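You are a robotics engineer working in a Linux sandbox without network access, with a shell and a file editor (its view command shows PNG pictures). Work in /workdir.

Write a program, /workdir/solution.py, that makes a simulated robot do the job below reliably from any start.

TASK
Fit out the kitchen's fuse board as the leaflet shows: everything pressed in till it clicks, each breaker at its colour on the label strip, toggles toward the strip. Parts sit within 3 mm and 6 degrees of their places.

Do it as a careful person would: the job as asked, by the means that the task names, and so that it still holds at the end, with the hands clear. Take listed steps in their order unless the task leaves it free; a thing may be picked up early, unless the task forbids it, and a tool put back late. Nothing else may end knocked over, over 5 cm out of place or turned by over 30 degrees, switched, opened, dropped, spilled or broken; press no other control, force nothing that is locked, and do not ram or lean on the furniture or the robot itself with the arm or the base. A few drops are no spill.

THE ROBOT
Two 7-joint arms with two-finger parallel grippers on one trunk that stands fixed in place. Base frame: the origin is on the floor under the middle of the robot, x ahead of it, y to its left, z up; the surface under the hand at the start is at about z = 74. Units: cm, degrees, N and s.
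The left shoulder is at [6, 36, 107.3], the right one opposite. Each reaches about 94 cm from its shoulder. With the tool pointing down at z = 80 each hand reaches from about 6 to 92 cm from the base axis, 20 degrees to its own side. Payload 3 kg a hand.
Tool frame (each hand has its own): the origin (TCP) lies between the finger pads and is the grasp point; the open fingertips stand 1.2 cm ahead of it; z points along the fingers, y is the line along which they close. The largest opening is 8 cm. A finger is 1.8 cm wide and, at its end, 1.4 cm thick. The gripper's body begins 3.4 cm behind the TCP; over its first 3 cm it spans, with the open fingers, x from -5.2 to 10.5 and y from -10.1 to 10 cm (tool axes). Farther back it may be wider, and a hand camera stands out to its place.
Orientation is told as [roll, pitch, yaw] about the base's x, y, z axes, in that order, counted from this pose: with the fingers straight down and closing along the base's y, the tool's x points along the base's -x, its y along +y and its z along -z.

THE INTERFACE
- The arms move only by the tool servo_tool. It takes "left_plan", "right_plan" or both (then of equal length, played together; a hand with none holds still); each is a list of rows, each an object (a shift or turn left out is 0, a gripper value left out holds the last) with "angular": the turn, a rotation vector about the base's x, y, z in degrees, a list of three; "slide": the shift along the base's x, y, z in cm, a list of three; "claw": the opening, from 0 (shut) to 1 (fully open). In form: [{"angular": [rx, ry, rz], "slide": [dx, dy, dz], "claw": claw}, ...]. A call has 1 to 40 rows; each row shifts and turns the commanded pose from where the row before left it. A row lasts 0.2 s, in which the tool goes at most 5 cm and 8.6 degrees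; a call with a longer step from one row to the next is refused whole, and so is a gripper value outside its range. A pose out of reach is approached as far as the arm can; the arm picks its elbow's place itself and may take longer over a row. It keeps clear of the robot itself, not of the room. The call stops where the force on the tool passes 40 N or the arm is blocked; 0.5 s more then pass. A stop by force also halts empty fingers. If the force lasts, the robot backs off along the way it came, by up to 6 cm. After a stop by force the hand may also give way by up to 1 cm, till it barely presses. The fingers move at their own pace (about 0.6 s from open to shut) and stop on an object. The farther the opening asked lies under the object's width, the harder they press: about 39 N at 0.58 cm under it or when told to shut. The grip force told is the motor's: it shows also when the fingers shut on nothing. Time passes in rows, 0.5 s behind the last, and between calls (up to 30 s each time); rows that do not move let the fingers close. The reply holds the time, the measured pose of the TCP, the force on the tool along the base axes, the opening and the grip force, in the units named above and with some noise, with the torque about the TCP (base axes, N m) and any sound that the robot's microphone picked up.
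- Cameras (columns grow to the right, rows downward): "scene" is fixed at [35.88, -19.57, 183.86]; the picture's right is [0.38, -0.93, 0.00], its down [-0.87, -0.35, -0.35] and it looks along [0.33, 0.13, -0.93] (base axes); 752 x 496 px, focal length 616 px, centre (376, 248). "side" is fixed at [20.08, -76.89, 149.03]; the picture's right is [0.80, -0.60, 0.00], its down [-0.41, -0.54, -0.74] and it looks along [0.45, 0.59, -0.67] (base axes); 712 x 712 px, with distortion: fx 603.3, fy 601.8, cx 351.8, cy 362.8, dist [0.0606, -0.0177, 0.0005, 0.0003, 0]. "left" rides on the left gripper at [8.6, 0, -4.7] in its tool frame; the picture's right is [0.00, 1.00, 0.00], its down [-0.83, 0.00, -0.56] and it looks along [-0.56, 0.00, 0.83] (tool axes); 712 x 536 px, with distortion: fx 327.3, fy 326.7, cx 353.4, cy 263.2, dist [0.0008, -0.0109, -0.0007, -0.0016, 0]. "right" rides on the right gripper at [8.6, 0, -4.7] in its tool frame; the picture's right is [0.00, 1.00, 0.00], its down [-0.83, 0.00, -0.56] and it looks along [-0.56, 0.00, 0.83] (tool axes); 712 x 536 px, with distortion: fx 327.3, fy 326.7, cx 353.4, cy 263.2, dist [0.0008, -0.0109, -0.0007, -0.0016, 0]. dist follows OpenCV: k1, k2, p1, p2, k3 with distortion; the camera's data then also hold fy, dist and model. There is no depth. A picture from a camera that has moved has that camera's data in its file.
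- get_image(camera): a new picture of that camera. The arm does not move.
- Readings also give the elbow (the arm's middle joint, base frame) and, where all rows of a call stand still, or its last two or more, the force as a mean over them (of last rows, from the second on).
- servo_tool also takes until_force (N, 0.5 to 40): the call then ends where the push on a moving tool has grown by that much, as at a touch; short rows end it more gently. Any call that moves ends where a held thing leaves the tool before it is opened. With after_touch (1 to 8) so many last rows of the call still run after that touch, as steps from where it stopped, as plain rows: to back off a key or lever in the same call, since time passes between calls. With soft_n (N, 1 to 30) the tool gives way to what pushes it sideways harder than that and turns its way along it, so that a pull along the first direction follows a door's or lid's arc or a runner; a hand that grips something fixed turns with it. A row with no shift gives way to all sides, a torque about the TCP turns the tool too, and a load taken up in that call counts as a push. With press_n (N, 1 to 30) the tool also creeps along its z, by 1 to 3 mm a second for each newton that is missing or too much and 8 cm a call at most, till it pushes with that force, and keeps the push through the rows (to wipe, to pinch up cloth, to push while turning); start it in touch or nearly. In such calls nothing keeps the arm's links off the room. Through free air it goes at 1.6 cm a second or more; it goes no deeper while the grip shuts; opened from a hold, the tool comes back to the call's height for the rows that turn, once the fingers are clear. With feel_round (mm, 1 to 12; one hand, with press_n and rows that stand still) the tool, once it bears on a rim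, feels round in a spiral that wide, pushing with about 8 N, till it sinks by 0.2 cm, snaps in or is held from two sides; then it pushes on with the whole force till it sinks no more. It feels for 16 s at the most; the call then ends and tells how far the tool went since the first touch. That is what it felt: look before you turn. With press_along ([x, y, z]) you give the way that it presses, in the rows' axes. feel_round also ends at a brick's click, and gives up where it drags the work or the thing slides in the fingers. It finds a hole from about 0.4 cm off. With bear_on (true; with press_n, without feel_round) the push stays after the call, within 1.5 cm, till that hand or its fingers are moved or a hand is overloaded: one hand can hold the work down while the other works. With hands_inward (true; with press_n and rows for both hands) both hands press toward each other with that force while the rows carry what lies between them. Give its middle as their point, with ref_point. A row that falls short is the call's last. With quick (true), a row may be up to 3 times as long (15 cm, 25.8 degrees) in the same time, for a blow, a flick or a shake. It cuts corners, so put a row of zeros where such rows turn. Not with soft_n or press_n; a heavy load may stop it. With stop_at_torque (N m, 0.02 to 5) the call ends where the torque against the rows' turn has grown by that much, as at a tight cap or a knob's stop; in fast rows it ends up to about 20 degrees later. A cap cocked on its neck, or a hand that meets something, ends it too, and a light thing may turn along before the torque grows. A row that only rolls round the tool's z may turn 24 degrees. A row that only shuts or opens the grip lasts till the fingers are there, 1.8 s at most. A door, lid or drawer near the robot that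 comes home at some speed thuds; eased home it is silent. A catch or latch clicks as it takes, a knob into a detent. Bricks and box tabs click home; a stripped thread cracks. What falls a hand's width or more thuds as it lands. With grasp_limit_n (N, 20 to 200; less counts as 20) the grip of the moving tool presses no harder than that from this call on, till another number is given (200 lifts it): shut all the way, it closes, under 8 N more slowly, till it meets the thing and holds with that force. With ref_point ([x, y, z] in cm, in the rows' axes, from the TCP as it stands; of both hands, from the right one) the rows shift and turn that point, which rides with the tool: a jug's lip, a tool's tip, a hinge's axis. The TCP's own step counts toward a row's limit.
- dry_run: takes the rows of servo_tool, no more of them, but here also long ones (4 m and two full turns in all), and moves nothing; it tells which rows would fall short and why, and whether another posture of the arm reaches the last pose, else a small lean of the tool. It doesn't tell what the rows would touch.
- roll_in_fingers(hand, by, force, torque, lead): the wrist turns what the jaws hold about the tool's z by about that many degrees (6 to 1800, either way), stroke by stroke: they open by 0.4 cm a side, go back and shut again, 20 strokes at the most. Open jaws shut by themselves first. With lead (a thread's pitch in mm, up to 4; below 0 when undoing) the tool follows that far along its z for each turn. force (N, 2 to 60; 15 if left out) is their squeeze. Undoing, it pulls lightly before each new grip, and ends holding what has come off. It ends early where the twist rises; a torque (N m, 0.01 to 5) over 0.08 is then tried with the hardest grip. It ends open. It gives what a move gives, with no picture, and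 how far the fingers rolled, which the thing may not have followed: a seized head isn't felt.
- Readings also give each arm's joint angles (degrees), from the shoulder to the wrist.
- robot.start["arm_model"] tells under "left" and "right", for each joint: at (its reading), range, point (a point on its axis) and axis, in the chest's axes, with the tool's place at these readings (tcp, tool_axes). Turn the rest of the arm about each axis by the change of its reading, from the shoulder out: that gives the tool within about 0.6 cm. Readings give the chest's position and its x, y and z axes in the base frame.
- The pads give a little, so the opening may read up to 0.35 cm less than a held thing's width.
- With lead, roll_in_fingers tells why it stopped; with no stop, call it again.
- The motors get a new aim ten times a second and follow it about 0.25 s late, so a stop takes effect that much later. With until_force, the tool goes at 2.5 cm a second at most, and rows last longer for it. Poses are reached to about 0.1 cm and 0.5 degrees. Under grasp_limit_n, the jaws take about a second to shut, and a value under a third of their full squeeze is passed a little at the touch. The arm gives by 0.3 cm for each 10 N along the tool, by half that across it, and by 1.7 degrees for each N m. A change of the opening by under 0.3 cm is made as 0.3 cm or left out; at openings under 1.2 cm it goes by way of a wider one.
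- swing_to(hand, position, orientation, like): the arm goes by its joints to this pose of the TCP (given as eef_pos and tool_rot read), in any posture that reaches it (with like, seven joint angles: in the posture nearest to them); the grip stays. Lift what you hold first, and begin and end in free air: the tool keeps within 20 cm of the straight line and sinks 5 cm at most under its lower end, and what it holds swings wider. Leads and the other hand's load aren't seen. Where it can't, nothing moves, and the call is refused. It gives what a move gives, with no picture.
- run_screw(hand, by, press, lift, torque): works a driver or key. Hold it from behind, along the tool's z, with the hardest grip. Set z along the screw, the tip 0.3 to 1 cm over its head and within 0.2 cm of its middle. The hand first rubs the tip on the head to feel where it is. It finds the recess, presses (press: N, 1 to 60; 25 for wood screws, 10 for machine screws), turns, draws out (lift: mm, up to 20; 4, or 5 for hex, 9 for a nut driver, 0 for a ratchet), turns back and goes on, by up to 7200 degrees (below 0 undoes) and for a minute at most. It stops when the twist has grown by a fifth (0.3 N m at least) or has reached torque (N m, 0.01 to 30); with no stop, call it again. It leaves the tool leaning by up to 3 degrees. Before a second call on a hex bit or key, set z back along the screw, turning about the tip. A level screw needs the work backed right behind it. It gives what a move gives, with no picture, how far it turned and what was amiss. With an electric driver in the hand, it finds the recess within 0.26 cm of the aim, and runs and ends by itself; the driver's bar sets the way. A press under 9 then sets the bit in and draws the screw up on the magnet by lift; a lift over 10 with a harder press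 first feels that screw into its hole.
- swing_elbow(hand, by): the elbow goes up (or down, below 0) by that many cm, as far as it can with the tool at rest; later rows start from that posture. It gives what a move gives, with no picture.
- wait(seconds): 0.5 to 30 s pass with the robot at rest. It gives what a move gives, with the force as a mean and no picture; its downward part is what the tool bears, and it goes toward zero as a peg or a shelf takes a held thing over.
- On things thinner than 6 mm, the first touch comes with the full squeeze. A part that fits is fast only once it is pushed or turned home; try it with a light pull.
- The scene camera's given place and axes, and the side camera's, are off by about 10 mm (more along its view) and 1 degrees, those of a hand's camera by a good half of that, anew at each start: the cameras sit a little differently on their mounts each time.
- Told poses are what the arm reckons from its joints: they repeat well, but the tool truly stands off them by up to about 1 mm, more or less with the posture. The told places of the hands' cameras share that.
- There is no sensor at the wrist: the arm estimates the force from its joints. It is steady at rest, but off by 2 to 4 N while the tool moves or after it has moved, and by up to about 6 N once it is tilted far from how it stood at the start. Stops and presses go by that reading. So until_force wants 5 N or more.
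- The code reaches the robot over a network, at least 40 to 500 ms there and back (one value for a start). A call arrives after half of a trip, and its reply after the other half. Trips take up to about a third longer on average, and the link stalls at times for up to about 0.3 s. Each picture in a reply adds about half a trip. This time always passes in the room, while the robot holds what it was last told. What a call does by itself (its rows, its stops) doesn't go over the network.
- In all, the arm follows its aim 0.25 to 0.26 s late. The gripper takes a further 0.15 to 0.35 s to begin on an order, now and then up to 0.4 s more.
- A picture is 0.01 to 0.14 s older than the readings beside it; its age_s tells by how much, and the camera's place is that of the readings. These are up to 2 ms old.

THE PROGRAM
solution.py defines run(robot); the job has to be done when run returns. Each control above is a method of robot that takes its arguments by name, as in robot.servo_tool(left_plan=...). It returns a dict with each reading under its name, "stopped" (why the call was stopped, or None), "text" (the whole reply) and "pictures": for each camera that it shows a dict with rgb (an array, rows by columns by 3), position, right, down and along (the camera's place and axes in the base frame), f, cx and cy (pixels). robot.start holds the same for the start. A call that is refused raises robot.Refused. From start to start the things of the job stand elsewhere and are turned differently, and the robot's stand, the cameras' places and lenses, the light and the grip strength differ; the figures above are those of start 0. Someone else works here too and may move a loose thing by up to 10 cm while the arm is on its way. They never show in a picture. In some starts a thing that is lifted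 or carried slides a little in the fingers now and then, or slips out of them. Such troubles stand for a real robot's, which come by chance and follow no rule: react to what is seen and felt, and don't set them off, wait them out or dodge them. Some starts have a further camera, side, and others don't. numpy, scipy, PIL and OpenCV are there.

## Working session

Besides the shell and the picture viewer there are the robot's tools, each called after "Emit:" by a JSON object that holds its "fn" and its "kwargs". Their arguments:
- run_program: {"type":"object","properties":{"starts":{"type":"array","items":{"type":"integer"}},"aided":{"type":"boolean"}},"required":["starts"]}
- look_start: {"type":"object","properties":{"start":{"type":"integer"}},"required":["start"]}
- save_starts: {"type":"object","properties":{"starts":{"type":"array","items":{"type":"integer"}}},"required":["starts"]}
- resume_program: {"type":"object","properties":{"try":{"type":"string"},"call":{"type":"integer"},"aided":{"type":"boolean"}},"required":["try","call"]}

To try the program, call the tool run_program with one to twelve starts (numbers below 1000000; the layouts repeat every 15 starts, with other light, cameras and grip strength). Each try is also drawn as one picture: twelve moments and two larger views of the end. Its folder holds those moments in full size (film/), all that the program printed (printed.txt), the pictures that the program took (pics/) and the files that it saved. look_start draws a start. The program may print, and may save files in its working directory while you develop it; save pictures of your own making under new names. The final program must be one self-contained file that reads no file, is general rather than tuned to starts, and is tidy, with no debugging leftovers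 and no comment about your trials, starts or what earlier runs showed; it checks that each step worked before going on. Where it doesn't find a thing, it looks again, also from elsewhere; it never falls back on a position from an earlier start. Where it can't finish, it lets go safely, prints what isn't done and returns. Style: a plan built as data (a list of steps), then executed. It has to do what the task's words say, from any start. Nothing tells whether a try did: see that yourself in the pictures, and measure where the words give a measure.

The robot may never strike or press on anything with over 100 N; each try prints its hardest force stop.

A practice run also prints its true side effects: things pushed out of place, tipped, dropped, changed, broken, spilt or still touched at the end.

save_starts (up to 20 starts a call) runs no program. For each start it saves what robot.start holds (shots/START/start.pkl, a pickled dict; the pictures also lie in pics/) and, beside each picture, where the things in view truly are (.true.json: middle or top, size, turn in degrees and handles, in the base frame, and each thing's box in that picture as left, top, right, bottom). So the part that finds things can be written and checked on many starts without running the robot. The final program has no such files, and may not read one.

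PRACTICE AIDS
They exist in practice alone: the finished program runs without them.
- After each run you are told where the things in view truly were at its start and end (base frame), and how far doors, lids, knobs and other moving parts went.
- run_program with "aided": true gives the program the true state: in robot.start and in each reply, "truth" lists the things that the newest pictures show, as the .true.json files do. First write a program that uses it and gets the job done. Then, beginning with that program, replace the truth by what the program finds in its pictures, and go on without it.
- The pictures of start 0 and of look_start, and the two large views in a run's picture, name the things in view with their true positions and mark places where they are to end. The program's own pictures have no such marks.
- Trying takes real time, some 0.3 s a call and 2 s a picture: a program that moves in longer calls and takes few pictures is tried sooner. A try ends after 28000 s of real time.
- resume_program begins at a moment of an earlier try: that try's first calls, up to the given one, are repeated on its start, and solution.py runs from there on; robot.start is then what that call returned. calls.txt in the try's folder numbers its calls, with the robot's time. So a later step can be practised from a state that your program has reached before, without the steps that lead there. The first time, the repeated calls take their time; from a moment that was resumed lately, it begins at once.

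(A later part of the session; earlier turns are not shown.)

```bash
cd /workdir; cat src/30_view.py src/40_find.py
```

```text
# ------------------------------------------------------------------ pictures

class View:
    """One picture with its camera; `own` are the solids of the hand that took it."""

    def __init__(self, camera, picture, own=NOTHING):
        self.camera, self.own = camera, own
        self.rgb = picture["rgb"]
        self.smooth = cv2.GaussianBlur(self.rgb.astype(np.float32) / 255, (0, 0), 0.8)
        self.size = np.array(self.rgb.shape[1::-1])
        self.told = frame(picture["position"])
        self.told[:3, :3] = Rotation.from_matrix(np.array([picture[k] for k in ("right", "down", "along")]).T).as_matrix()
        self.pose = self.told
        self.focal = np.array([picture["f"], picture.get("fy", picture["f"])], float)
        self.centre = np.array([picture["cx"], picture["cy"]], float)
        self.distortion = np.array(picture.get("dist", np.zeros(5)), float)

    @property
    def eye(self):
        return self.pose[:3, 3]

    def correct(self, mount_error):
        self.pose = self.told @ frame(mount_error[:3], mount_error[3:])

    def project(self, points):
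        local = (points - self.eye) @ self.pose[:3, :3]
        depth = np.maximum(local[..., 2], 1e-3)
        x, y = np.clip(local[..., 0] / depth, -1.6, 1.6), np.clip(local[..., 1] / depth, -1.6, 1.6)
        k1, k2, p1, p2, k3 = self.distortion
        r = x * x + y * y
        gain = 1 + r * (k1 + r * (k2 + r * k3)) + 2 * (p1 * y + p2 * x)
        return np.stack([x * gain + p2 * r, y * gain + p1 * r], -1) * self.focal + self.centre

    def rays(self, pixels):
        lens = np.array([[self.focal[0], 0, self.centre[0]], [0, self.focal[1], self.centre[1]], [0, 0, 1]])
        plane = cv2.undistortPoints(np.asarray(pixels, float).reshape(-1, 1, 2), lens, self.distortion)[:, 0]
        return unit(np.c_[plane, np.ones(len(plane))] @ self.pose[:3, :3].T)

    def inside(self, pixels, border=0):
        return ((pixels >= border) & (pixels <= self.size - 1 - border)).all(-1)

    def sees(self, points, blockers=NOTHING):
        seen = self.inside(self.project(points), 4)
        seen[seen] = ~(self.own + blockers).hides(self.eye, points[seen])
        return seen

    def sample(self, pixels, image=None):
        """Interpolated values at a two-dimensional array of pixels."""
        return cv2.remap(self.smooth if image is None else image, pixels.astype(np.float32), None,
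                         cv2.INTER_LINEAR, borderMode=cv2.BORDER_REPLICATE)

    def edges_near(self, shape, pose, blockers, reach):
        """Seeks each visible outline sample's edge within `reach` cm across the outline.

        Returns the samples' points, the pixels found, their normals and the edges' strengths."""
        points = apply(pose, shape.outline[:, 0])
        tangents, facings = shape.outline[:, 1] @ pose[:3, :3].T, shape.outline[:, 2:] @ pose[:3, :3].T
        keep = ((facings * (self.eye - points)[:, None]).sum(2) >= 0).all(1)
        keep[keep] = self.sees(points[keep], blockers + shape.core.at(pose))
        keep &= np.linalg.norm(np.cross(tangents, unit(points - self.eye)), axis=1) > 0.35
        if not keep.any():
            return np.zeros((0, 3)), np.zeros((0, 2)), np.zeros((0, 2)), np.zeros(0)
        points = points[keep]
        pixels = self.project(points)
        along = unit(self.project(points + 0.01 * tangents[keep]) - pixels)
        across = along[:, ::-1] * (-1, 1)
        radius = np.clip(reach * self.focal[0] / np.linalg.norm(points - self.eye, axis=1), 2, 30)[:, None]
        steps = np.arange(-np.ceil(radius.max()) - 1.5, np.ceil(radius.max()) + 1.6, 0.5)
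        track = pixels[:, None] + steps[:, None] * across[:, None]
        profile = sum(self.sample(track + k * along[:, None]) for k in (-1.5, 0, 1.5)) / 3
        slope = np.linalg.norm(profile[:, 4:] - profile[:, :-4], axis=2) / 2
        before, peak, after, steps = slope[:, :-2], slope[:, 1:-1], slope[:, 2:], steps[3:-3]
        merit = peak * (peak >= before) * (peak > after) * np.exp(-(steps / radius) ** 2) * (abs(steps) <= radius)
        best = np.arange(len(points)), merit.argmax(1)
        bend = np.minimum(before[best] - 2 * peak[best] + after[best], -1e-9)
        shift = steps[best[1]] + np.clip(0.25 * (before[best] - after[best]) / bend, -0.5, 0.5)
        return points, pixels + shift[:, None] * across, across, peak[best] * (merit[best] > 0)


def solve(errors, values, spread, weights=1.0, tolerance=np.inf):
    """Robust Gauss-Newton steps for values that are expected within `spread` of zero."""
    for _ in range(3):
        error = errors(values)
        slopes = np.stack([(errors(values + 1e-3 * step) - error) * 1e3 for step in np.diag(spread)], 1)
        weighted = slopes.T * (weights / (1 + (error / tolerance) ** 2))
        values = values - spread * np.linalg.solve(weighted @ slopes + np.eye(len(values)),
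                                                   weighted @ error + values / spread)
    return values


def fit_outline(shape, views, arrange, spread, reaches, blockers=NOTHING, values=None):
    """Adjusts values till the shape's outline lies on the pictures' edges.

    arrange(values) returns the shape's pose. Also returns the share of the outline that found its edge."""
    spread = np.array(spread, float)
    values = np.zeros(len(spread)) if values is None else values
    for reach in reaches:
        pose = arrange(values)
        found = [view.edges_near(shape, pose, blockers, reach) for view in views]
        strength = np.concatenate([edges[3] for edges in found])
        if len(strength) < 8:
            return values, 0.0
        local = [apply(np.linalg.inv(pose), edges[0]) for edges in found]
        scale = np.concatenate([view.focal[0] / np.linalg.norm(edges[0] - view.eye, axis=1)
                                for view, edges in zip(views, found)])

        def errors(trial):
            moved = arrange(trial)
            return np.concatenate([((view.project(apply(moved, points)) - edges[1]) * edges[2]).sum(1)
                                   for view, points, edges in zip(views, local, found)])

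        tolerance = np.maximum(0.5, reach * scale / 4)
        weights = np.clip(strength / 0.04, 0, 1) ** 2 / (2 * tolerance) ** 2
        values = solve(errors, values, spread, weights, tolerance)
    return values, float(np.mean((abs(errors(values)) < np.maximum(1.0, 0.06 * scale)) & (strength > 0.01)))


def ground_grid(x_range, y_range, z, cell):
    x, y = np.meshgrid(np.arange(*x_range, cell), np.arange(*y_range, cell), indexing="ij")
    return np.stack([x, y, np.full(x.shape, z)], -1)


def match_board(view):
    """Where the pale tray with its rail and holes best matches a picture from afar, or None."""
    x, y, _ = ground_grid((-13.5, 13.6), (-19.5, 19.6), 0, 0.5).transpose(2, 0, 1)
    look = 1.0 * ((abs(x) < 11) & (abs(y) < 17)) - 0.3 * ((abs(x - RAIL_X) < 1.75) & (abs(y) < 15))
    look -= 1.5 * (np.hypot(x - HOLE_X, (y + 5) % 10 - 5) < 1.1) * (abs(y) < 12)
    look = ndimage.gaussian_filter(look, 1.0).astype(np.float32)
    pale = np.log(view.smooth + 0.02) @ np.float32([-0.5, 0, 1.5])
    best, pose = 0.6, None
    for yaw in range(-45, 46, 3):
        grid = apply(flat(70, 0, yaw), ground_grid((-60, 60), (-70, 70), 2.5, 0.5))
        score = cv2.matchTemplate(view.sample(view.project(grid), pale), look, cv2.TM_CCOEFF_NORMED)
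        i, j = np.unravel_index(score.argmax(), score.shape)
        if score[i, j] > best:
            best, pose = score[i, j], flat(*grid[i + x.shape[0] // 2, j + x.shape[1] // 2, :2], yaw)
    return pose


def sight_board(view, guess, within):
    """The board's pose in this picture's camera frame, sought up to `within` cm from a guess, or None."""
    if view.sees(apply(guess, BOARD.outline[:, 0])).mean() < 0.6:
        return None
    steps = 1.2 * np.arange(-round(within / 1.2), round(within / 1.2) + 1)
    for shift in sorted(itertools.product(steps, steps, (0, -1.5, 1.5)), key=np.linalg.norm):
        start = frame(view.pose[:3, :3] @ shift) @ guess
        values, share = fit_outline(BOARD, [view], lambda v: nudged(start, v), [1.0] * 6,
                                    (1.0, 0.8, 0.6, 0.45, 0.3, 0.2, 0.15, 0.15))
        if share > 0.87:
            return np.linalg.inv(view.pose) @ nudged(start, values)
    return None


def calibrate(sightings):
    """The board's pose and each camera's mounting error that explain the board as each view saw it."""
    board = flat(*np.median([(*pose[:2, 3], yaw_of(pose)) for pose in
                             (view.told @ seen for view, seen in sightings.items())], axis=0))
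    cameras = sorted({view.camera for view in sightings})
    marks = np.array([(x, y, FLOOR) for x in (-8, 8) for y in (-10, 10)])

    def errors(values):
        points, mounts = apply(nudged(board, (*values[:2], 0, 0, 0, values[2])), marks), values[3:].reshape(-1, 2, 3)
        return np.ravel([apply(np.linalg.inv(view.told @ frame(*mounts[cameras.index(view.camera)])), points)
                         - apply(seen, marks) for view, seen in sightings.items()]) / 0.1

    spread = np.array([3, 3, 3] + [0.5, 0.5, 1.0, 0.6, 0.6, 0.6] * len(cameras))
    values = solve(errors, np.zeros(len(spread)), spread)
    values = solve(errors, values, spread, tolerance=1.5)
    return nudged(board, (*values[:2], 0, 0, 0, values[2])), dict(zip(cameras, values[3:].reshape(-1, 6)))
# ------------------------------------------------------------ finding things

# Material, then mean and spread of (redness, yellowness, lightness) as logarithms relative to the tray's floor.
COLOURS = (("grey", (0.06, 0.09, -0.7), (0.04, 0.05, 0.2)), ("grey", (0, -0.01, -0.2), (0.025, 0.04, 0.25)),
           ("black", (0.06, 0.07, -1.5), (0.06, 0.08, 0.25)), ("black", (0, -0.03, -1.1), (0.03, 0.04, 0.2)),
           ("red", (0.85, 0.5, -0.35), (0.2, 0.13, 0.3)), ("orange", (0.5, 0.95, -0.3), (0.08, 0.22, 0.3)),
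           ("green", (-0.5, 0.2, -0.8), (0.18, 0.14, 0.35)), ("blue", (-0.22, -0.52, -0.8), (0.1, 0.18, 0.35)),
           ("blue", (-0.03, -0.25, -1.2), (0.07, 0.09, 0.35)),
           ("purple", (0.3, -0.38, -0.55), (0.08, 0.1, 0.35)), ("brass", (0.1, 0.8, -0.7), (0.2, 0.25, 0.4)))
# The turns from upright at which each sort of part can lie on a level surface.
RESTS = {"grommet": [(0, turn, 0) for turn in (0, 53, 90, 180)],
         "bar": [(0, turn, 0) for turn in (0, 90, -90, 180)],
         "module": [(0, 0, 0), (90, 0, 0), (-90, 0, 0), (0, 90, 0), (0, -90, 0), (0, 180, 0)]}
HALF_TURN = frame(turn=(0, 0, 180))
# The first steps of a search, as shift and turn, for a part that lies level and for one that may lean.
LEVEL_SPREAD, FREE_SPREAD = np.array([(0.6, 0.6, 0, 0, 0, 10), (0.6, 0.6, 0.3, 10, 10, 10)])


@dataclass(eq=False)
class Part:
    kind: str
    pose: np.ndarray
    quality: float = 1.0

    @property
    def shape(self):
        return SHAPES[self.kind]

    @property
    def sort(self):
        return self.kind.split()[-1]

    @property
    def solids(self):
        return self.shape.solids.at(self.pose)

    @property
    def centre(self):
        return apply(self.pose, self.shape.centre)

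    @property
    def has_toggle(self):
        return self.sort == "module" and self.kind != "white module"

    @property
    def standing(self):
        """Upright on the table."""
        return self.pose[2, 2] > 0.995 and abs(self.pose[2, 3] - TABLE_Z) < 0.25


def solids_of(parts):
    return sum((part.solids for part in parts), NOTHING)


def hues(rgb, white):
    red, green, blue = np.moveaxis(np.log(rgb / white + 0.03), -1, 0)
    return np.stack([red - green, (red + green) / 2 - blue, np.maximum(np.maximum(red, green), blue)], -1)


def learn_palette(views, board):
    """One camera's colours of the tray's floor and of the table around it."""
    def typical(local):
        points = apply(board, local.reshape(-1, 3))
        seen = [view.project(points)[view.sees(points, BOARD.solids.at(board))] for view in views]
        return np.median(np.concatenate([view.sample(pixels[None])[0] for view, pixels in zip(views, seen) if len(pixels)]), 0)

    return typical(ground_grid((0, 7), (-14, 14), FLOOR + 0.05, 0.5)), typical(ground_grid((-17, 15), (-45, 45), 0, 1.0))


def material_chances(rgb, palette):
    """For each material, how likely each colour is to be of it."""
    white, table = palette
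    colour = hues(rgb, white).astype(np.float32)
    chances = np.zeros((len(MATERIALS),) + colour.shape[:-1], np.float32)
    for name, mean, spread in COLOURS + (("wood", hues(table, white) + (0.01, 0.02, -0.1), (0.04, 0.06, 0.28)),):
        distance = (((colour - np.float32(mean)) / np.float32(spread)) ** 2) @ np.ones(3, np.float32)
        chances[MATERIALS.index(name)] += (1 + distance / 6) ** -4.5 / np.prod(spread)
    return chances / (chances.sum(0) + 0.2)


def edge_field(rgb):
    """How near each pixel is to an edge, as a complex number whose angle is twice that of the edge's normal."""
    across, down = (cv2.Sobel(np.log(rgb.mean(2) + 0.03), -1, *order) * 625 for order in ((1, 0), (0, 1)))
    doubled = (across + 1j * down) ** 2
    edges = (cv2.Canny(np.int16(across), np.int16(down), 60, 120, L2gradient=True) > 0) * doubled / (abs(doubled) + 1e4)
    return np.complex64(sum(1.25 * blur * ndimage.gaussian_filter(edges, blur) for blur in (1.2, 3)))


class Evidence:
    """A picture's materials and edges through an ideal lens, and what the things found so far explain of them."""

    def __init__(self, view, palette):
        self.view, self.eye = view, view.eye
        self.width, self.height = view.size // 2
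        lens = np.diag([*view.focal / 2, 1])
        lens[:2, 2] = view.centre / 2
        self.focal = lens[0, 0]
        self.matrix = lens @ np.linalg.inv(view.pose)[:3]
        v, u = np.indices((self.height, self.width))
        self.rays = (np.stack([u, v, np.ones_like(u)], -1) @ np.linalg.inv(self.matrix[:, :3]).T).astype(np.float32)
        rgb = view.sample(view.project(self.eye + self.rays))
        self.chances, self.edges = material_chances(rgb, palette), edge_field(rgb)
        self.explained = self.chances[WOOD].copy()
        self.depth = np.full(u.shape, 1e3, np.float32)
        self.depth[[0, -1]] = self.depth[:, [0, -1]] = 0
        self.explain(view.own)

    def explain(self, solids, materials=None):
        """Draws known solids in. Without materials, they account for whatever is seen there."""
        for i in range(len(solids.mid)):
            corners = solids[[i]].corners() @ self.matrix[:, :3].T + self.matrix[:, 3]
            if corners[:, 2].max() < 1:
                continue
            pixels = corners[:, :2] / corners[:, 2:] if corners[:, 2].min() > 0.1 else np.diag(self.view.size)
            (u0, v0), (u1, v1) = np.clip([pixels.min(0), pixels.max(0) + 2], 0, 1e4).astype(int)
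            patch = np.s_[v0:v1, u0:u1]
            depth = solids[[i]].entry(self.eye, self.rays[patch].reshape(-1, 3)).reshape(self.depth[patch].shape)
            nearer = depth < self.depth[patch]
            self.depth[patch][nearer] = depth[nearer]
            if materials is None:
                self.explained[patch][nearer], self.edges[patch][nearer] = 1, 0
            else:
                self.explained[patch][nearer] = self.chances[materials[i]][patch][nearer]

    def locate(self, projected):
        """Flat pixel indices of points given as (u * depth, v * depth, depth), and whether they show."""
        depth = np.maximum(projected[2], 0.01)
        u = np.clip(projected[0] / depth + 0.5, 0, self.width - 1).astype(np.int32)
        v = np.clip(projected[1] / depth + 0.5, 0, self.height - 1).astype(np.int32)
        index = v * self.width + u
        return index, (depth < self.depth.take(index) + 0.3) & (depth > 1)

    def gain(self, index, materials):
        return self.chances.take(index + materials * self.depth.size) - self.explained.take(index)

    def weigh(self, points):
        """Flat pixel indices of points, and how much this picture counts there."""
        projected = np.float32(self.matrix[:, :3]) @ np.float32(points.T) + np.float32(self.matrix[:, 3:])
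        index, shows = self.locate(projected)
        return index, shows * np.minimum(1, self.focal / np.maximum(projected[2], 1) / 6) ** 2


def agreement(shape, poses, evidence, every=1):
    """For each pose, how much better the pictures' colours and edges are explained with the shape there."""
    points, normals = np.float32(shape.skin[::every].transpose(1, 2, 0))
    creases, tangents, *faces = np.float32(shape.creases.transpose(1, 2, 0))
    sums, sizes = 0.0, 1e-3
    for seen in evidence:
        turns, shifts = np.split(np.float32(seen.matrix @ poses).transpose(1, 0, 2), [3], 2)
        toward = np.einsum("nij,ni->nj", poses[:, :3, :3], seen.eye - poses[:, :3, 3]) - shape.centre
        toward = np.float32(unit(toward) * min(1, seen.focal / np.linalg.norm(toward[0]) / 6) ** 2)
        index, shows = seen.locate(turns @ points + shifts)
        colours = np.maximum(toward @ normals, 0), shows, seen.gain(index, shape.skin_materials[::every])
        projected, onward = turns @ creases + shifts, turns @ tangents
        index, shows = seen.locate(projected)
        right, down = onward[:2] * projected[2] - projected[:2] * onward[2]
        doubled = (down + 1j * right) ** 2
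        facing = (np.maximum(*(toward @ face for face in faces)) > 0) * np.linalg.norm(toward[0])
        edges = facing, shows, (seen.edges.take(index) * doubled).real / (abs(doubled) + 1)
        sums += np.array([(facing * shows * gain).sum(1) for facing, shows, gain in (colours, edges)])
        sizes += np.array([(facing * (0.2 + 0.8 * shows)).sum(1) for facing, shows, _ in (colours, edges)])
    return np.dot((1, 0.7), sums / sizes)
def votes(evidence, points, value):
    """The pictures' weighted mean of value(picture, pixel indices) at each of a grid of points."""
    total, weights = 0.0, 0.15
    for seen in evidence:
        index, weight = seen.weigh(points.reshape(-1, 3))
        total, weights = total + weight * value(seen, index), weights + weight
    return (total / weights).reshape(points.shape[:-1])


def on_table(shape, poses):
    """The poses lowered or raised till the shape rests on the table."""
    lying = abs(poses[:, 2, :3]) * shape.solids.half[:, None]
    drop = np.where(shape.solids.round[:, None], np.hypot(lying[..., 0], lying[..., 1]) + lying[..., 2], lying.sum(2))
    rested = poses.copy()
    rested[:, 2, 3] = TABLE_Z - (shape.solids.mid @ poses[:, 2, :3].T - drop).min(0)
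    return rested


def come_to_rest(shape, pose):
    """Where a part ends when it is let go on the table with a slight lean."""
    up = pose[:3, abs(pose[2, :3]).argmax()]
    lean = np.cross(up * np.sign(up[2]), UP)
    upright = nudged(pose, (0, 0, 0, *unit(lean) * np.degrees(np.arcsin(np.linalg.norm(lean)))), apply(pose, shape.centre))
    return on_table(shape, upright[None])[0]


class Relief:
    """The height of whatever a part could lie on, over a grid on the table."""

    def __init__(self, grid, solids):
        self.corner, self.cell = grid[0, 0, :2], 0.25
        fine = ground_grid(*zip(self.corner, grid[-1, -1, :2]), TABLE_Z, self.cell)
        sky, depth = fine.mean((0, 1)) + 1e4 * UP, 1.0
        for i in range(len(solids)):
            depth = np.minimum(depth, solids[[i]].entry(sky, fine.reshape(-1, 3) - sky))
        self.heights = sky[2] - 1e4 * depth.reshape(fine.shape[:2])

    def under(self, points):
        cells = np.clip((points[..., :2] - self.corner) / self.cell + 0.5, 0, np.array(self.heights.shape) - 1).astype(int)
        return self.heights[cells[..., 0], cells[..., 1]]

    def lay(self, shape, poses):
        """The poses lowered or raised till the shape touches what is under it."""
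        points = shape.hull @ poses[:, :3, :3].transpose(0, 2, 1) + poses[:, None, :3, 3]
        return raised(poses, (self.under(points) - points[..., 2]).max(1, keepdims=True))


def climb(shape, poses, evidence, spread, rng, rounds=6, keep=20, relief=None):
    """Random hill climbing from the best of many poses; returns the poses reached, best first."""
    poses = poses[np.argsort(-agreement(shape, poses, evidence, 2))[:keep]]
    for size in np.geomspace(1, 0.2, rounds):
        changes = rng.normal(size=(len(poses), 24, 6)) * spread * size * (np.arange(24) > 0)[:, None]
        trials = nudged(poses[:, None], changes, (poses[:, :3, :3] @ shape.centre + poses[:, :3, 3])[:, None]).reshape(-1, 4, 4)
        trials = relief.lay(shape, trials) if relief else trials
        merit = agreement(shape, trials, evidence).reshape(len(poses), -1)
        poses = trials[24 * np.arange(len(poses)) + merit.argmax(1)][np.argsort(-merit.max(1))][:max(4, len(poses) * 3 // 4)]
    return poses


def refine(shape, pose, views, blockers, spread, reaches=(0.5, 0.3, 0.2, 0.15)):
    """The pose fitted to the pictures' edges, and the share of the outline that was found."""
    pivot = apply(pose, shape.centre)
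    values, share = fit_outline(shape, views, lambda v: nudged(pose, v, pivot), np.maximum(spread, 1e-4), reaches, blockers)
    return nudged(pose, values, pivot), share


class Table:
    """The part of the table's top that holds these points, as a solid and as a grid."""

    def __init__(self, points):
        (x, y), (length, width), yaw = cv2.minAreaRect(np.float32(points[:, :2]))
        self.top = Solids.of([(-length / 2, length / 2, -width / 2, width / 2, -3, 0)]).at(flat(x, y, yaw))
        self.grid = ground_grid(*np.c_[points.min(0), points.max(0)][:2], TABLE_Z, 0.5)

    def margin(self, points):
        """How far each point lies inside the edge."""
        return (self.top.half[0] - abs((points - self.top.mid[0]) @ self.top.axes[0]))[..., :2].min(-1)


def find_table(evidence, board):
    x, y = board[:2, 3]
    grid = ground_grid((x - 35, x + 28), (y - 64, y + 64), TABLE_Z, 0.5)
    wood = votes(evidence, grid, lambda seen, index: seen.chances[WOOD].take(index)) > 0.5
    return Table(grid[ndimage.binary_opening(wood, np.ones((9, 9)))])


def find_leaflet(evidence, board, rng):
    """The solids of the leaflet that leans behind the board, and of its foot."""
    changes = rng.uniform((8, -30, 0, 0, 0, -40), (35, 30, 0, 0, 0, 40), (4000, 6))
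    pose = climb(LEAFLET, nudged(board, changes) @ LEAFLET_LEAN, evidence, (2, 2, 0, 0, 0, 4), rng)[0]
    pose, _ = refine(LEAFLET, pose, [seen.view for seen in evidence], NOTHING, (1, 1, 0.1, 0.5, 0.5, 2), (2, 1.5, 1, 0.6, 0.4))
    if agreement(LEAFLET, pose[None], evidence)[0] < 0.3:
        return NOTHING
    return LEAFLET.solids.at(pose) + LEAFLET_FOOT.at(flat(*pose[:2, 3], yaw_of(pose)))


def toggle_lead(part, views, blockers):
    """Above 0 if a module's toggle looks to be where its pose has it, below 0 if at the other end."""
    toggle, merits = part.shape.solids[-1], []
    marks = toggle.mid + np.outer(np.linspace(-0.6, 0.6, 5), toggle.half * (0, 1, 0))
    dark = MATERIALS[part.shape.materials[-1]] == "black"
    clear = [view for view in views
             if view.sees(apply(part.pose, np.r_[marks, marks * (-1, 1, 1)]), blockers + part.solids[:2]).all()]
    for pose in (part.pose, part.pose @ HALF_TURN):
        edges = [view.edges_near(part.shape, pose, blockers, 0.1) for view in views]
        strength = np.concatenate([found[3][apply(np.linalg.inv(pose), found[0])[:, 2] > 6.65] for found in edges])
        shade = sum(np.log(view.sample(view.project(apply(pose, marks))[None]).mean() + 0.03) for view in clear)
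        merits.append(np.minimum(strength / 0.03, 1).sum() / (len(strength) + 5) - 0.1 * dark * shade)
    return merits[0] - merits[1]


def settle(part, evidence, blockers, spread):
    """The part fitted to the edges, turned the way round that the pictures show, and rated."""
    views = [seen.view for seen in evidence]
    if not views:
        return Part(part.kind, part.pose, 0.0)
    pose, _ = refine(part.shape, part.pose, views, blockers, spread)
    reverse = toggle_lead(Part(part.kind, pose), views, blockers) < 0 if part.has_toggle else pose[0, 0] < 0
    pose, share = refine(part.shape, pose @ HALF_TURN if reverse else pose, views, blockers, spread, (0.2, 0.15))
    merits = {kind: agreement(shape, pose[None], evidence)[0] for kind, shape in SHAPES.items()
              if np.allclose(shape.solids.half[0], part.shape.solids.half[0])}
    other_colour = max(merits.values()) > merits[part.kind] + 0.02
    taken = blockers.contains(apply(pose, [part.shape.centre]))[0]
    return Part(part.kind, pose, 0.0 if other_colour or taken else share * merits[part.kind])


def best_views(evidence, point, count=5):
    worth = [seen.weigh(point + 1.5 * CORNERS)[1].mean() for seen in evidence]
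    return [evidence[i] for i in np.argsort(worth)[::-1][:count] if worth[i] > 0]


def likely_places(kind, evidence, points, count):
    """The points, out of layers of a grid, where a kind's own colour stands out most and is not yet explained."""
    heat = votes(evidence, points, lambda seen, index: seen.gain(index, SHAPES[kind].materials[0]))
    heat = ndimage.gaussian_filter(heat, (0, 1, 1)) - ndimage.gaussian_filter(heat.clip(0), (0, 8, 8))
    places = []
    while len(places) < count and heat.max() > 0.05:
        places.append(points.reshape(-1, 3)[heat.argmax()])
        heat[np.linalg.norm(points - places[-1], axis=-1) < 4] = 0
    return places


def poses_near(shape, place, rest, rng, lean=0):
    """Random poses of a shape, lying at or near a rest, with its anchor near a place."""
    poses = frame(turn=rng.normal(size=(800, 3)) * lean) @ frame(turn=rng.uniform(-180, 180, (800, 1)) * UP) @ frame(turn=rest)
    poses[:, :3, 3] = place + rng.normal(size=(800, 3)) * 0.7 - poses[:, :3, :3] @ shape.anchor
    return poses


def fit_standing(kind, place, evidence, blockers, rng):
    """The best match near a place for a part that stands on the table."""
    shape, near = SHAPES[kind], best_views(evidence, place)
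    poses = climb(shape, on_table(shape, poses_near(shape, place, (0, 0, 0), rng)), near, LEVEL_SPREAD, rng, 5, 8)
    return settle(Part(kind, poses[0]), near, blockers, LEVEL_SPREAD / 2)


def fit_anyhow(kind, place, evidence, blockers, rng, relief):
    """The best match near a place for a part that may have fallen over, or else may lean on something."""
    shape, near, fits = SHAPES[kind], best_views(evidence, place), []
    for rest, leaning in itertools.product(RESTS[kind.split()[-1]], (False, True)):
        spread = FREE_SPREAD if leaning else LEVEL_SPREAD
        poses = relief.lay(shape, poses_near(shape, place, rest, rng, 25 * leaning))
        part = settle(Part(kind, climb(shape, poses, near, spread, rng, 6 + 3 * leaning, 8, relief)[0]), near, blockers, spread / 2)
        fits.append((part.quality * (1 - 0.15 * leaning), part))
    return max(fits, key=lambda fit: fit[0])[1]


def comb_board(kind, board, evidence, blockers, rng, relief):
    """The best match anywhere on the board, where a grey part shows little but its edges."""
    shape, near, starts = SHAPES[kind], best_views(evidence, board[:3, 3], 8), []
    for rest, x, y in itertools.product(RESTS[kind.split()[-1]], range(-9, 10, 3), range(-15, 16, 3)):
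        poses = relief.lay(shape, poses_near(shape, apply(board, (x, y, 0)), rest, rng, 15))
        starts.append(poses[agreement(shape, poses, near, 8).argmax()])
    pose = climb(shape, np.array(starts), near, FREE_SPREAD, rng, 12, 150)[0]
    return settle(Part(kind, pose), best_views(evidence, pose[:3, 3]), blockers, FREE_SPREAD / 2)


def read_strip(evidence, board):
    """The colours on the label strip from left to right, each with the middle of its place; [] if unreadable."""
    places = PITCH * (7.5 - np.arange(16))
    points = apply(board, [[(STRIP_X, y + shift, RIM + 0.1) for shift in (-0.4, 0, 0.4)] for y in places])
    colours = list(MODULE_UNITS)
    chances = [votes(evidence, points, lambda seen, index: seen.chances[material].take(index)).mean(1)
               for material in (SHAPES[f"{colour} module"].materials[0] for colour in colours)]
    seen, labels = [colours[i] for i in np.argmax(chances, 0)], []
    while seen:
        colour, units, first = seen[0], MODULE_UNITS[seen[0]], 16 - len(seen)
        if seen[:units] != [colour] * units:
            return []
        labels.append((colour, places[first:first + units].mean()))
        seen = seen[units:]
    return labels
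```

```bash
cd /workdir; cat src/50_arm.py src/60_grasp.py
```

```text
# -------------------------------------------------------------------- arms

DOWN = np.diag([-1.0, 1.0, -1.0, 1.0])
FULL_OPENING = 8.0
FULL_STRETCH = 71.8  # from the shoulder to the middle of the wrist
RESTING_JOINTS = [-38, -17, 0, 143, 0, 54, -38]
CAMERA_IN_TOOL = np.array([8.6, 0, -4.7])
GAZE_IN_TOOL = np.array([-0.44, 0, 0.9])
FOREARM = Solids.of([(-3.5, 19, -11.5, 11.5, -5, 5)])


class Trouble(Exception):
    """A step did not go as it should."""


def tool_at(position, heading=0.0, lean=(0, 0, 0)):
    """The tool pointing down, turned to a heading and then leant by a level rotation vector."""
    return frame(position, lean) @ frame(turn=np.multiply.outer(heading, UP)) @ DOWN


def tilt_of(tools):
    return np.degrees(np.arccos(np.clip(-tools[..., 2, 2], -1, 1)))


class Arm:
    """What one arm can reach, and its moves."""

    def __init__(self, robot, side):
        self.robot, self.side, self.state = robot, side, robot.start
        self.shoulder = np.add(robot.start["chest position"], robot.start["arm_model"][side]["point"][0])
        self.outward = np.sign(self.shoulder[1])
        self.rest = tool_at(self.shoulder + (34, 27 * self.outward, -4))
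        self.clicked = False

    def reading(self, name):
        return self.state[f"{self.side}_{name}"]

    @property
    def pose(self):
        turn = Rotation.from_euler("xyz", self.reading("tool_rot"), degrees=True).as_rotvec(degrees=True)
        return frame(self.reading("eef_pos"), turn) @ DOWN

    def wrist(self, tools):
        """The wrist's middle as seen from the shoulder, and the axis that it bends about."""
        along = tools[..., :3, 2]
        flange = tools[..., :3, 3] - 20.7 * along - self.shoulder
        hinge = unit(np.cross(along, flange))
        return flange - 8.8 * np.cross(hinge, along), hinge

    def stretch(self, tools):
        return np.linalg.norm(self.wrist(tools)[0], axis=-1)

    def forearm(self, tools):
        wrist, hinge = self.wrist(tools)
        poses = frame(self.shoulder + wrist)
        poses[..., :3, :3] = np.stack([-unit(wrist), hinge, np.cross(hinge, unit(wrist))], -1)
        return FOREARM.at(poses)

    def solids(self, tools, opening, closing_to):
        """The hand at each of a row of tool poses, with some room round its body, and then the forearms."""
        hands = hand_at(tools, opening, closing_to)
        return hands.grown(np.tile(0.2 * (FINGER_SIDES == 0), len(tools))[:, None]) + self.forearm(tools)

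    def aimed_at(self, target, heading, height, tilt=0):
        """The tool's pose, as far as it is in reach, that aims the camera at a point from this much higher."""
        tool = tool_at((0, 0, 0), heading) @ frame(turn=(0, tilt, 0))
        gaze = tool[:3, :3] @ GAZE_IN_TOOL
        tool[:3, 3] = target + gaze * height / gaze[2] - tool[:3, :3] @ CAMERA_IN_TOOL
        return self.drawn_in(tool, 70)

    def bearing(self, tools):
        """The tools' lean, their heading on the turn that the last joint allows, and that joint's twist."""
        along, place = tools[..., :3, 2], tools[..., :3, 3] - self.shoulder
        lean = unit(np.cross(along, UP)) * tilt_of(tools)[..., None]
        level = frame(turn=-lean) @ tools @ DOWN
        heading = np.degrees(np.arctan2(level[..., 1, 0], level[..., 0, 0]))
        azimuth = np.degrees(np.arctan2(place[..., 1], place[..., 0]))
        twist = (self.outward * (azimuth - heading) + 135) % 360 - 180
        return lean, azimuth - self.outward * (twist + 45), twist

    def strain(self, tools):
        """How awkward each tool pose is for this arm; inf if out of its reach."""
        tilt, stretch, twist = tilt_of(tools), self.stretch(tools), self.bearing(tools)[2]
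        strain = (tilt / 30) ** 2 + np.exp(1.4 * np.minimum(stretch - 70.3, 2)) + (twist / 150) ** 8
        strain += (np.maximum(50 - stretch, 0) * tilt / 150) ** 2
        return np.where((tilt < 62) & (stretch < FULL_STRETCH) & (abs(twist) < 158), strain, np.inf)

    def drawn_in(self, tools, stretch):
        """The tool poses, shifted toward the shoulder where they would stretch the arm farther than this."""
        for _ in range(6):
            excess = np.maximum(self.stretch(tools) - stretch, 0)[..., None]
            tools = frame(excess * unit((self.shoulder - tools[..., :3, 3]) * (1, 1, 0))) @ tools
        return tools

    def path(self, *waypoints):
        """Poses about a row apart through the waypoints, turning the way that the wrist can."""
        poses = [waypoints[0][None]]
        for ends in map(np.array, zip(waypoints, waypoints[1:])):
            lean, heading, _ = self.bearing(ends)
            start, end = np.c_[ends[:, :3, 3], heading, lean]
            count = max(np.linalg.norm((end - start)[:3]) / 3.5, np.linalg.norm((end - start)[3:]) / 7)
            steps = np.linspace(start, end, int(count) + 2)[1:]
            poses.append(self.drawn_in(tool_at(steps[:, :3], steps[:, 3], steps[:, 4:]), max(70.5, *self.stretch(ends))))
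        return np.concatenate(poses)

    def can_follow(self, *waypoints):
        """Asks the robot whether the tool can go on from where it is through the waypoints."""
        poses = self.path(self.pose, *waypoints)
        poses = poses[np.linspace(0, len(poses) - 1, min(len(poses), 40)).round().astype(int)]
        rows = [{"slide": (b[:3, 3] - a[:3, 3]).tolist(), "angular": turn_between(a, b).tolist()}
                for a, b in zip(poses, poses[1:])]
        try:
            return "fall short" not in self.robot.dry_run(**{f"{self.side}_plan": rows})["text"]
        except self.robot.Refused:
            return False

    def play(self, rows, **options):
        """Runs the rows; returns why they were stopped, or None."""
        for first in range(0, len(rows), 40):
            self.state = self.robot.servo_tool(**{f"{self.side}_plan": rows[first:first + 40]}, **options)
            self.clicked |= "snap" in self.state["text"]
            if self.state["stopped"]:
                break
        if "left the tool" in (self.state["stopped"] or ""):
            raise Trouble("the part left the fingers")
        return self.state["stopped"]

    def follow(self, poses, stride=4.5, **options):
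        rows = []
        for a, b in zip(poses, poses[1:]):
            slide, turn = b[:3, 3] - a[:3, 3], turn_between(a, b)
            count = int(max(np.linalg.norm(slide) / stride, np.linalg.norm(turn) / 8)) + 1
            rows += [{"slide": (slide / count).tolist(), "angular": (turn / count).tolist()}] * count
        return self.play(rows + [{}], **options)

    def go(self, *waypoints, within=0.4, **options):
        """Moves through the waypoints, and on till the tool is this near the last."""
        for remaining in (waypoints, waypoints[-1:], waypoints[-1:]):
            if self.follow(self.path(self.pose, *remaining), **options):
                raise Trouble("the hand met something on its way")
            miss = np.linalg.norm(self.pose[:3, 3] - waypoints[-1][:3, 3])
            miss = max(miss, np.linalg.norm(turn_between(self.pose, waypoints[-1])) / 6)
            if miss < within:
                return
        if miss > within + 0.3:
            raise Trouble("the arm did not get there")

    def raise_elbow(self):
        """Takes back the sideways drift of the elbow that long moves leave."""
        if abs(self.reading("joint angles")[2]) > 15:
            with suppress(self.robot.Refused):
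                self.state = self.robot.swing_elbow(hand=self.side, by=20)

    def retire(self):
        """Goes out of the way, and into a plain posture."""
        if np.linalg.norm(self.pose[:3, 3] - self.rest[:3, 3]) > 2:
            self.go(raised(self.pose, max(TABLE_Z + 22 - self.pose[2, 3], 0)), self.rest, within=2)
        if abs(self.reading("joint angles")[2]) > 35:
            with suppress(self.robot.Refused):
                self.state = self.robot.swing_to(hand=self.side, position=self.rest[:3, 3].tolist(),
                                                 orientation=[0, 0, 0], like=RESTING_JOINTS)

    def lower(self, tool, stride=0.25):
        """Goes slowly down toward a pose till it touches something; returns whether it did."""
        return bool(self.follow(np.array([self.pose, tool]), stride, until_force=6))

    def lift(self):
        """Rises clear in one row, which also takes back the give of a press."""
        self.play([{"slide": [0, 0, 4.5]}, {}])

    def feel(self):
        """Feels round, bearing lightly on a rim, till the held part sinks."""
        self.play([{}] * 3, press_n=8, press_along=[0, 0, -1], feel_round=3)

    def press(self):
        """Presses straight down, yielding sideways, and then harder if nothing has clicked."""
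        self.play([{}] * 10, press_n=30, press_along=[0, 0, -1], soft_n=3)
        if not self.clicked:
            self.play([{"slide": [0, 0, -0.2]}] * 4 + [{}])

    def drag(self, shift):
        """Bears lightly on what is under the fingertips and draws it along."""
        count = int(np.linalg.norm(shift) / 0.3) + 1
        self.play([{}] * 3 + [{"slide": (shift / count).tolist()}] * count + [{}], press_n=8, press_along=[0, 0, -1])

    def open(self, opening):
        """Sets the fingers this far apart; 0 grips."""
        self.play([{"claw": min(opening / FULL_OPENING, 1.0)}, {}, {}])

    @property
    def holding(self):
        return self.reading("finger_force") > 10 and self.reading("opening") > 0.4

# --------------------------------------------------------- choosing a grip

TABLE = Solids.of([(0, 200, -200, 200, TABLE_Z - 5, TABLE_Z)])
EXTRA_MOVE = 6.0
CLEARING = 2 * EXTRA_MOVE  # the cost of putting a neighbour aside
# For a part that has fallen over: the turns that it can rest at, each with the leans from which it tips into that.
TURNING_OVER = {"grommet": {(0, 0, 0): [(0, 20, 0)], (0, 90, 0): [(0, 102, 0)]},
                "bar": {(0, 0, 0): [(0, 15, 0), (0, -15, 0)], (0, 90, 0): [(0, 110, 0)], (0, -90, 0): [(0, -110, 0)]},
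                "module": {turn: [] for turn in ((0, 0, 0), (90, 0, 0), (-90, 0, 0), (0, 90, 0), (0, -90, 0))}}


def grips_on(axis, span):
    """Tool poses that close along one axis of a box from all round it, the fingertips just inside its far faces."""
    box, closing = Solids.of(span), np.eye(3)[axis]
    start = np.eye(4)
    start[:3, 1:3] = np.c_[closing, UP if axis < 2 else (0, 1, 0)]
    start[:3, 0] = np.cross(start[:3, 1], start[:3, 2])
    tools = frame(turn=np.outer(np.arange(0, 360, 5), closing)) @ start @ np.array([[np.eye(4)], [HALF_TURN]])
    across, along = tools[..., :3, 0], tools[..., :3, 2]
    depth = box.half - 1.2 * abs(along) - 0.9 * abs(across)
    tools[..., :3, 3] = box.mid + np.sign(along) * depth * (abs(along) > 0.45)
    return tools.reshape(-1, 4, 4)


def handles_of(kind):
    """Where the pads can bear on a part, as rows of closing axis, box and how much less it is liked."""
    if kind == "grommet":
        return [(1, (-1.3, 1.3, -1.49, 1.49, 0.87, 1.45), 0.5), (1, (-0.9, 0.9, -1.49, 1.49, 0.3, 1.45), 0)]
    if kind.endswith("bar"):
        return ([(1, (-x, x, -3.5, 3.5, z, 1.9), cost) for x, z, cost in ((1.3, 0.3, 0), (0.5, 0.3, 1), (1.3, 0.85, 2))]
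                + [(0, (-0.7, 0.7, y - 1.3, y + 1.3, z, 1.9), cost + abs(y))
                   for y in (-2.5, -1.2, 0, 1.2, 2.5) for z, cost in ((0.3, 0.5), (0.85, 2))]
                + [(2, (-0.5, 0.5, -1.3, 1.3, 0, 2.5), 2)])
    side = SHAPES[kind].solids.half[0, 1]
    inner = (0.2 - side, side - 0.2)
    return ([(0, (-2.25, 2.25, -1.7, 1.1, 4.8, 6.6), 0), (0, (-2.25, 2.25, *inner, 4.8, 6.6), 0.5),
             (2, (-0.4, 1.6, *inner, 0.4, 6.6), 2)]
            + [(1, (-1.3, 1.3, -side, side, z, 6.6), cost) for z, cost in ((3.4, 0.3), (4.6, 1))]
            + [(1, (x - 1.3, x + 1.3, -side, side, 0.4, 3.4), 2) for x in (-2.3, 2.3)]
            + [(2, (x - 1.0, x + 1.0, *inner, 0, 4.62), 3) for x in (-3.4, 3.4)])


class Grips:
    """The ways to hold one kind of part, as tool poses in its frame by turn and grip.

    A grommet can be held at any turn. A bar can be taken by opposite corners, or askew across
    its sides, since the closing jaws then straighten it."""

    def __init__(self, kind):
        found = []
        for axis, span, cost in handles_of(kind):
            tools, width = grips_on(axis, span), span[2 * axis + 1] - span[2 * axis]
            gaps = hand_at(tools, width + 1.0).gaps(SHAPES[kind].solids, 1).reshape(len(tools), -1)
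            found += [(tool, width, cost) for tool, gap in zip(tools, gaps) if gap[:6].min() > 0.1 and gap[6:].min() > 0.4]
        found += [(frame(turn=(0, 0, turn)) @ tool, 7.05, cost + 6) for tool, width, cost in found
                  if kind.endswith("bar") and width > 6 for turn in (-15, 15)]
        tools, self.widths, costs = map(np.array, zip(*found))
        spins = np.arange(0, 360, 15 if kind == "grommet" else 360)
        self.skews = np.array((0, -15, 15, -30, 30, -45, 45) if kind.endswith("bar") else 0 * spins, float)[:, None]
        self.tools = frame(turn=spins[:, None, None] * UP) @ tools
        skews, off_centre = abs(self.skews), np.hypot(*tools[:, :2, 3].T)
        self.openings = np.minimum(self.widths + 1.6 + 3 * np.tan(np.radians(skews)), FULL_OPENING)
        self.costs = np.where(skews > np.select([self.widths > 2.8, abs(tools[:, 1, 3]) > 1.8], [0, 30], 45), np.inf,
                              costs + 3 * (skews > 0) + (skews / 12) ** 2)
        # Pressing home wants a push through the part's middle, and the camera above the part.
        slant, by_corners = tilt_of(tools) - (20 if kind == "grommet" else 10), abs(tools[:, :3, 1]).max(1) < 0.99
        self.pressing = 10 * np.maximum(off_centre - 1, 0) + (np.maximum(slant, 0) / 4) ** 2 + 100 * by_corners

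    def at(self, pose, askew=False):
        """The tool poses on a part at a pose; those askew, which come last, only if asked for."""
        skews = self.skews if askew else self.skews[self.skews[:, 0] == 0]
        tools = pose @ self.tools
        return nudged(tools, skews[..., None] * (0, 0, 0, 0, 0, 1), tools[..., :3, 3])


GRIPS = {kind: Grips(kind) for kind in SHAPES}


@dataclass
class Move:
    """One arm brings a part to a goal. The purpose is to "seat" it, to "park" it on the table or to "drag" it."""
    purpose: str
    arm: Arm
    part: Part
    goal: np.ndarray
    cost: float
    approach: np.ndarray
    grip: np.ndarray
    opening: float = 0.0
    width: float = 0.0
    choice: int = 0

    @property
    def ends(self):
        """The tool's poses as it takes the part and as it leaves it."""
        return self.part.pose @ self.approach, self.goal @ self.grip


def by_tool(values):
    """Sums up values of an arm's solids for each of the tool poses that they stand for."""
    hands, forearms = np.split(values, [len(values) // (len(HAND) + 1) * len(HAND)])
    return hands.reshape(-1, len(HAND)).sum(1) + forearms


def crowding(body, obstacles):
    """The cost of an arm's nearness to obstacles at each tool pose; inf where they would touch."""
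    gaps = body.gaps(obstacles, 0.9)
    return by_tool(np.where(gaps < 0.15, np.inf, (0.9 - gaps) ** 2))


@dataclass
class Planner:
    """Chooses the next move among the things as they stand, shunning pairs of (arm, tool pose) that failed."""
    arms: list
    table: Table
    ground: Solids
    fixed: Solids
    parts: list
    shunned: list

    def obstacles(self, part):
        return self.fixed + solids_of(other for other in self.parts if other is not part)

    def pinning(self, *parts):
        """The planner for which these parts have to stay where they are."""
        return replace(self, fixed=self.fixed + solids_of(parts), parts=[p for p in self.parts if p not in parts])

    def rate(self, part, tools, openings, widths):
        """The cost of each of a row of tool poses for each arm, with that of clearing neighbours out of the way."""
        costs = np.array([arm.strain(tools) for arm in self.arms])
        for arm, arm_costs in zip(self.arms, costs):
            live = np.isfinite(arm_costs)
            body = arm.solids(tools[live], openings[live], widths[live])
            arm_costs[live] += np.where(by_tool(body.gaps(self.ground, 0.1) < 0.08), np.inf, crowding(body, self.fixed))
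            for other in self.parts:
                if other is not part:
                    arm_costs[live] += np.minimum(crowding(body, other.solids), CLEARING)
        for arm, failed in self.shunned:
            unlike = np.linalg.norm((tools - failed)[:, :3] * (1, 1, 1, 0.1), axis=(1, 2))
            costs[self.arms.index(arm)] += EXTRA_MOVE * np.maximum(1.5 - 2 * unlike, 0)
        return costs

    def ease(self, part, pose, askew=False, wanted=True):
        """The cost of holding a part at a pose, by arm, turn and grip."""
        grips = GRIPS[part.kind]
        tools = grips.at(pose, askew)
        own, openings, widths = np.broadcast_arrays(grips.costs[:len(tools)], grips.openings[:len(tools)], grips.widths)
        live = np.isfinite(own) & wanted & (tools[..., 2, 2] < -0.4) & (abs(tools[..., 2, 1]) < 0.7)
        costs = np.full((len(self.arms), *live.shape), np.inf, np.float32)
        costs[:, live] = self.rate(part, tools[live], openings[live], widths[live]) + own[live] / 2
        return costs

    def taking(self, part):
        return self.ease(part, part.pose, askew=True)

    def able(self, costs):
        return [arm for arm, arm_costs in zip(self.arms, costs) if arm_costs.min() <= costs.min() + EXTRA_MOVE]

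    def spots(self, part, obstacles, arm_sets, count, ample=9):
        """Roomy places on the table within easy reach of one arm of each set, and what each costs."""
        points = self.table.grid[::3, ::3]
        points = points[self.table.margin(points) > 4]
        margin = self.table.margin(points)
        room = Solids.of([(0, 0, 0, 0, 0, 7)]).at(frame(points)).gaps(obstacles, ample)
        costs = (ample - room) ** 2 / 16 + np.maximum(ample - margin, 0) ** 2 / 8 + np.linalg.norm(points - part.centre, axis=1) / 25
        reach = [np.min([np.hypot(*(points - arm.shoulder).T[:2]) for arm in arms], 0) for arms in arm_sets]
        merit, chosen = costs + (np.maximum(np.array(reach) - 85 + ample, 0) ** 2).sum(0) / 2, []
        merit[room < 2] = np.inf
        for _ in range(count):
            chosen.append(merit.argmin())
            merit[np.linalg.norm(points - points[chosen[-1]], axis=1) < 4] = np.inf
        return list(zip(points[chosen], costs[chosen]))

    def stops(self, part, ends, keep_clear=NOTHING):
        """Poses on the table that suit the grips used at the ends, with the costs of leaving and of retaking there."""
        obstacles, arm_sets = self.obstacles(part) + keep_clear, [self.able(costs) for costs in ends]
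        among = self.pinning(*(other for other in self.parts if other is not part))
        wanted = np.full(len(GRIPS[part.kind].widths), not part.standing)
        for costs in ends:
            wanted[np.argsort(costs.min((0, 1)))[:25]] = True
        if part.standing:
            rests, spots = {(0, 0, 0): []}, self.spots(part, obstacles, arm_sets, 10)
        else:
            rests, spots = TURNING_OVER[part.sort], self.spots(part, obstacles, arm_sets, 3)
            spots += [spot for arms in arm_sets for spot in self.spots(part, obstacles, [arms], 3, ample=13)]
        stops, yaws = [], range(0, 360, 360 if part.standing and part.kind == "grommet" else 30)
        for (point, cost), yaw, (rest, leans) in itertools.product({tuple(p): c for p, c in spots}.items(), yaws, rests.items()):
            poses = flat(0, 0, yaw) @ frame(turn=[rest, *leans])
            poses = on_table(part.shape, frame(point - poses[:, :3, :3] @ part.shape.centre) @ poses)
            if part.shape.solids.at(poses).gaps(obstacles, 1).min() >= 1:
                costs = [among.ease(part, pose, wanted=wanted) + cost / 2 for pose in poses]
                stops += [(pose, leaving + 2 * (leaving is not costs[0]), costs[0]) for pose, leaving in zip(poses, costs)]
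        return stops

    def cheapest(self, part, taking, goals, seat=None):
        """The best move, given the cost of taking the part and pairs of (pose, cost of leaving it there)."""
        grips = GRIPS[part.kind]
        totals = np.array([costs.min(1) for _, costs in goals]) + taking.min(1)
        goal, arm, choice = np.unravel_index(totals.argmin(), totals.shape)
        pose, leaving = goals[goal]
        here, there = ((costs[arm, :, choice].argmin(), choice) for costs in (taking, leaving))
        return Move("seat" if pose is seat else "park", self.arms[arm], part, pose, totals.min(),
                    np.linalg.inv(part.pose) @ grips.at(part.pose, askew=True)[here], grips.at(np.eye(4))[there],
                    grips.openings[here], grips.widths[choice], choice)

    def put_aside(self, part, taking, keep_clear=NOTHING):
        """The move that brings a part to a roomy place on the table."""
        goals = [(pose, leaving) for pose, leaving, _ in self.stops(part, [taking], keep_clear)]
        return self.cheapest(part, taking, goals or [(part.pose, taking[:, :1] + np.inf)])

    def refuge(self, move):
        """The move that puts down a part which is held and cannot go on."""
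        holding = np.full((len(self.arms), *GRIPS[move.part.kind].costs.shape), np.inf)
        holding[self.arms.index(move.arm), 0, move.choice] = 0
        return self.put_aside(move.part, holding)

    def detour(self, part, taking, seating, seat):
        """The first move of the easiest way to a seat by stops on the table."""
        goals, stops = [(seat, seating)], self.stops(part, [taking, seating])
        for _ in range(4):
            onward = np.min([costs.min(1) for _, costs in goals], 0)
            goals[1:] = [(pose, leaving + (retaking.min(1) + onward).min() + EXTRA_MOVE) for pose, leaving, retaking in stops]
        return self.cheapest(part, taking, goals, seat)

    def drags(self, part):
        """Moves that slide a part, under the shut fingertips, to where there are more ways to take it."""
        def hardship(pose):
            return -3 * np.log(np.exp(-self.ease(part, pose, askew=True) / 3.0).sum() + 1e-30)

        tops = apply(part.pose, part.shape.skin[:, 0])
        tops = tops[tops[:, 2] > tops[:, 2].max() - 0.1]
        tops = np.r_[tops[::len(tops) // 12 + 1], [tops.mean(0)]][:, None, None]
        tilts = np.arange(-45, 46, 15)[:, None, None]
        tools = tool_at((0, 0, 0), np.arange(0, 360, 15)) @ frame(turn=tilts * (0, 1, 0))
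        tips = (tools[..., :3, :3] @ (np.sign(tilts) * (-0.9, 0, 0) + (0, 0, 1.2))[..., None])[..., 0]
        tools = (frame(tops - tips) @ tools).reshape(-1, 4, 4)
        shut, now = np.zeros(len(tools)), hardship(part.pose)
        touching = self.rate(part, tools, shut, shut) + np.linalg.norm((tools[:, :3, 3] - part.centre)[:, :2], axis=1)
        for length, angle in itertools.product((2.5, 5), np.radians(np.arange(0, 360, 45))) if touching.min() < np.inf else []:
            way = frame(np.linspace(0.5, length, 10)[:, None] * (np.cos(angle), np.sin(angle), 0))
            on_top = self.table.margin(apply(way[-1], part.centre)) > 4
            if on_top and part.shape.solids.grown(-0.2).at(way @ part.pose).gaps(self.obstacles(part), 0).min() >= 0:
                then = hardship(way[-1] @ part.pose)
                costs = touching + self.rate(part, way[-1] @ tools, shut, shut) / 2 + then + length / 2
                arm, touch = np.unravel_index(costs.argmin(), costs.shape)
                grip = np.linalg.inv(part.pose) @ tools[touch]
                if then < now - 1:
                    yield Move("drag", self.arms[arm], part, way[-1] @ part.pose, costs.min() + 10 * EXTRA_MOVE, grip, grip)

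    def easiest(self, parts, seat):
        """The first move of the easiest way to bring one of these parts to a seat, if its neighbours gave way."""
        ways = [(part, self.taking(part), 1.5 * self.ease(part, seat) + GRIPS[part.kind].pressing) for part in parts]
        moves = [self.cheapest(part, taking, [(seat, seating)], seat) for part, taking, seating in ways]
        for part, taking, seating in sorted(ways, key=lambda way: way[1].min()):
            if min(move.cost for move in moves) > max(2 * EXTRA_MOVE, taking.min()):
                moves.append(self.detour(part, taking, seating, seat))
        if min(move.cost for move in moves) > 12 * EXTRA_MOVE:
            moves += [move for part in parts for move in self.drags(part)]
        return min(moves, key=lambda move: move.cost)

    def first_of(self, choose, keep_clear=NOTHING):
        """The move that choose(planner) gives, or one that takes a neighbour out of its way; None if there is none."""
        move = choose(self)
        if not np.isfinite(move.cost):
            return None
        body = move.arm.solids(np.array(move.ends), move.opening, move.width)
        blockers = [p for p in self.parts if p is not move.part and crowding(body, p.solids).max() >= CLEARING]
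        if not blockers:
            return move
        blocker = min(blockers, key=lambda part: self.pinning(move.part).taking(part).min())
        zone = keep_clear + body.grown(1.0)
        return (self.pinning(move.part).first_of(lambda rest: rest.put_aside(blocker, rest.taking(blocker), zone), zone)
                or self.pinning(blocker).first_of(choose, keep_clear))

    def next_move(self, kind, seat):
        """The next move toward seating a part of this kind, or None. One that fell on the board goes first."""
        parts = [part for part in self.parts if part.kind == kind]
        parts = [part for part in parts if part.solids.corners()[:, 2].min() > TABLE_Z + 1] or parts
        return self.first_of(lambda rest: rest.easiest([part for part in parts if part in rest.parts], seat))
```

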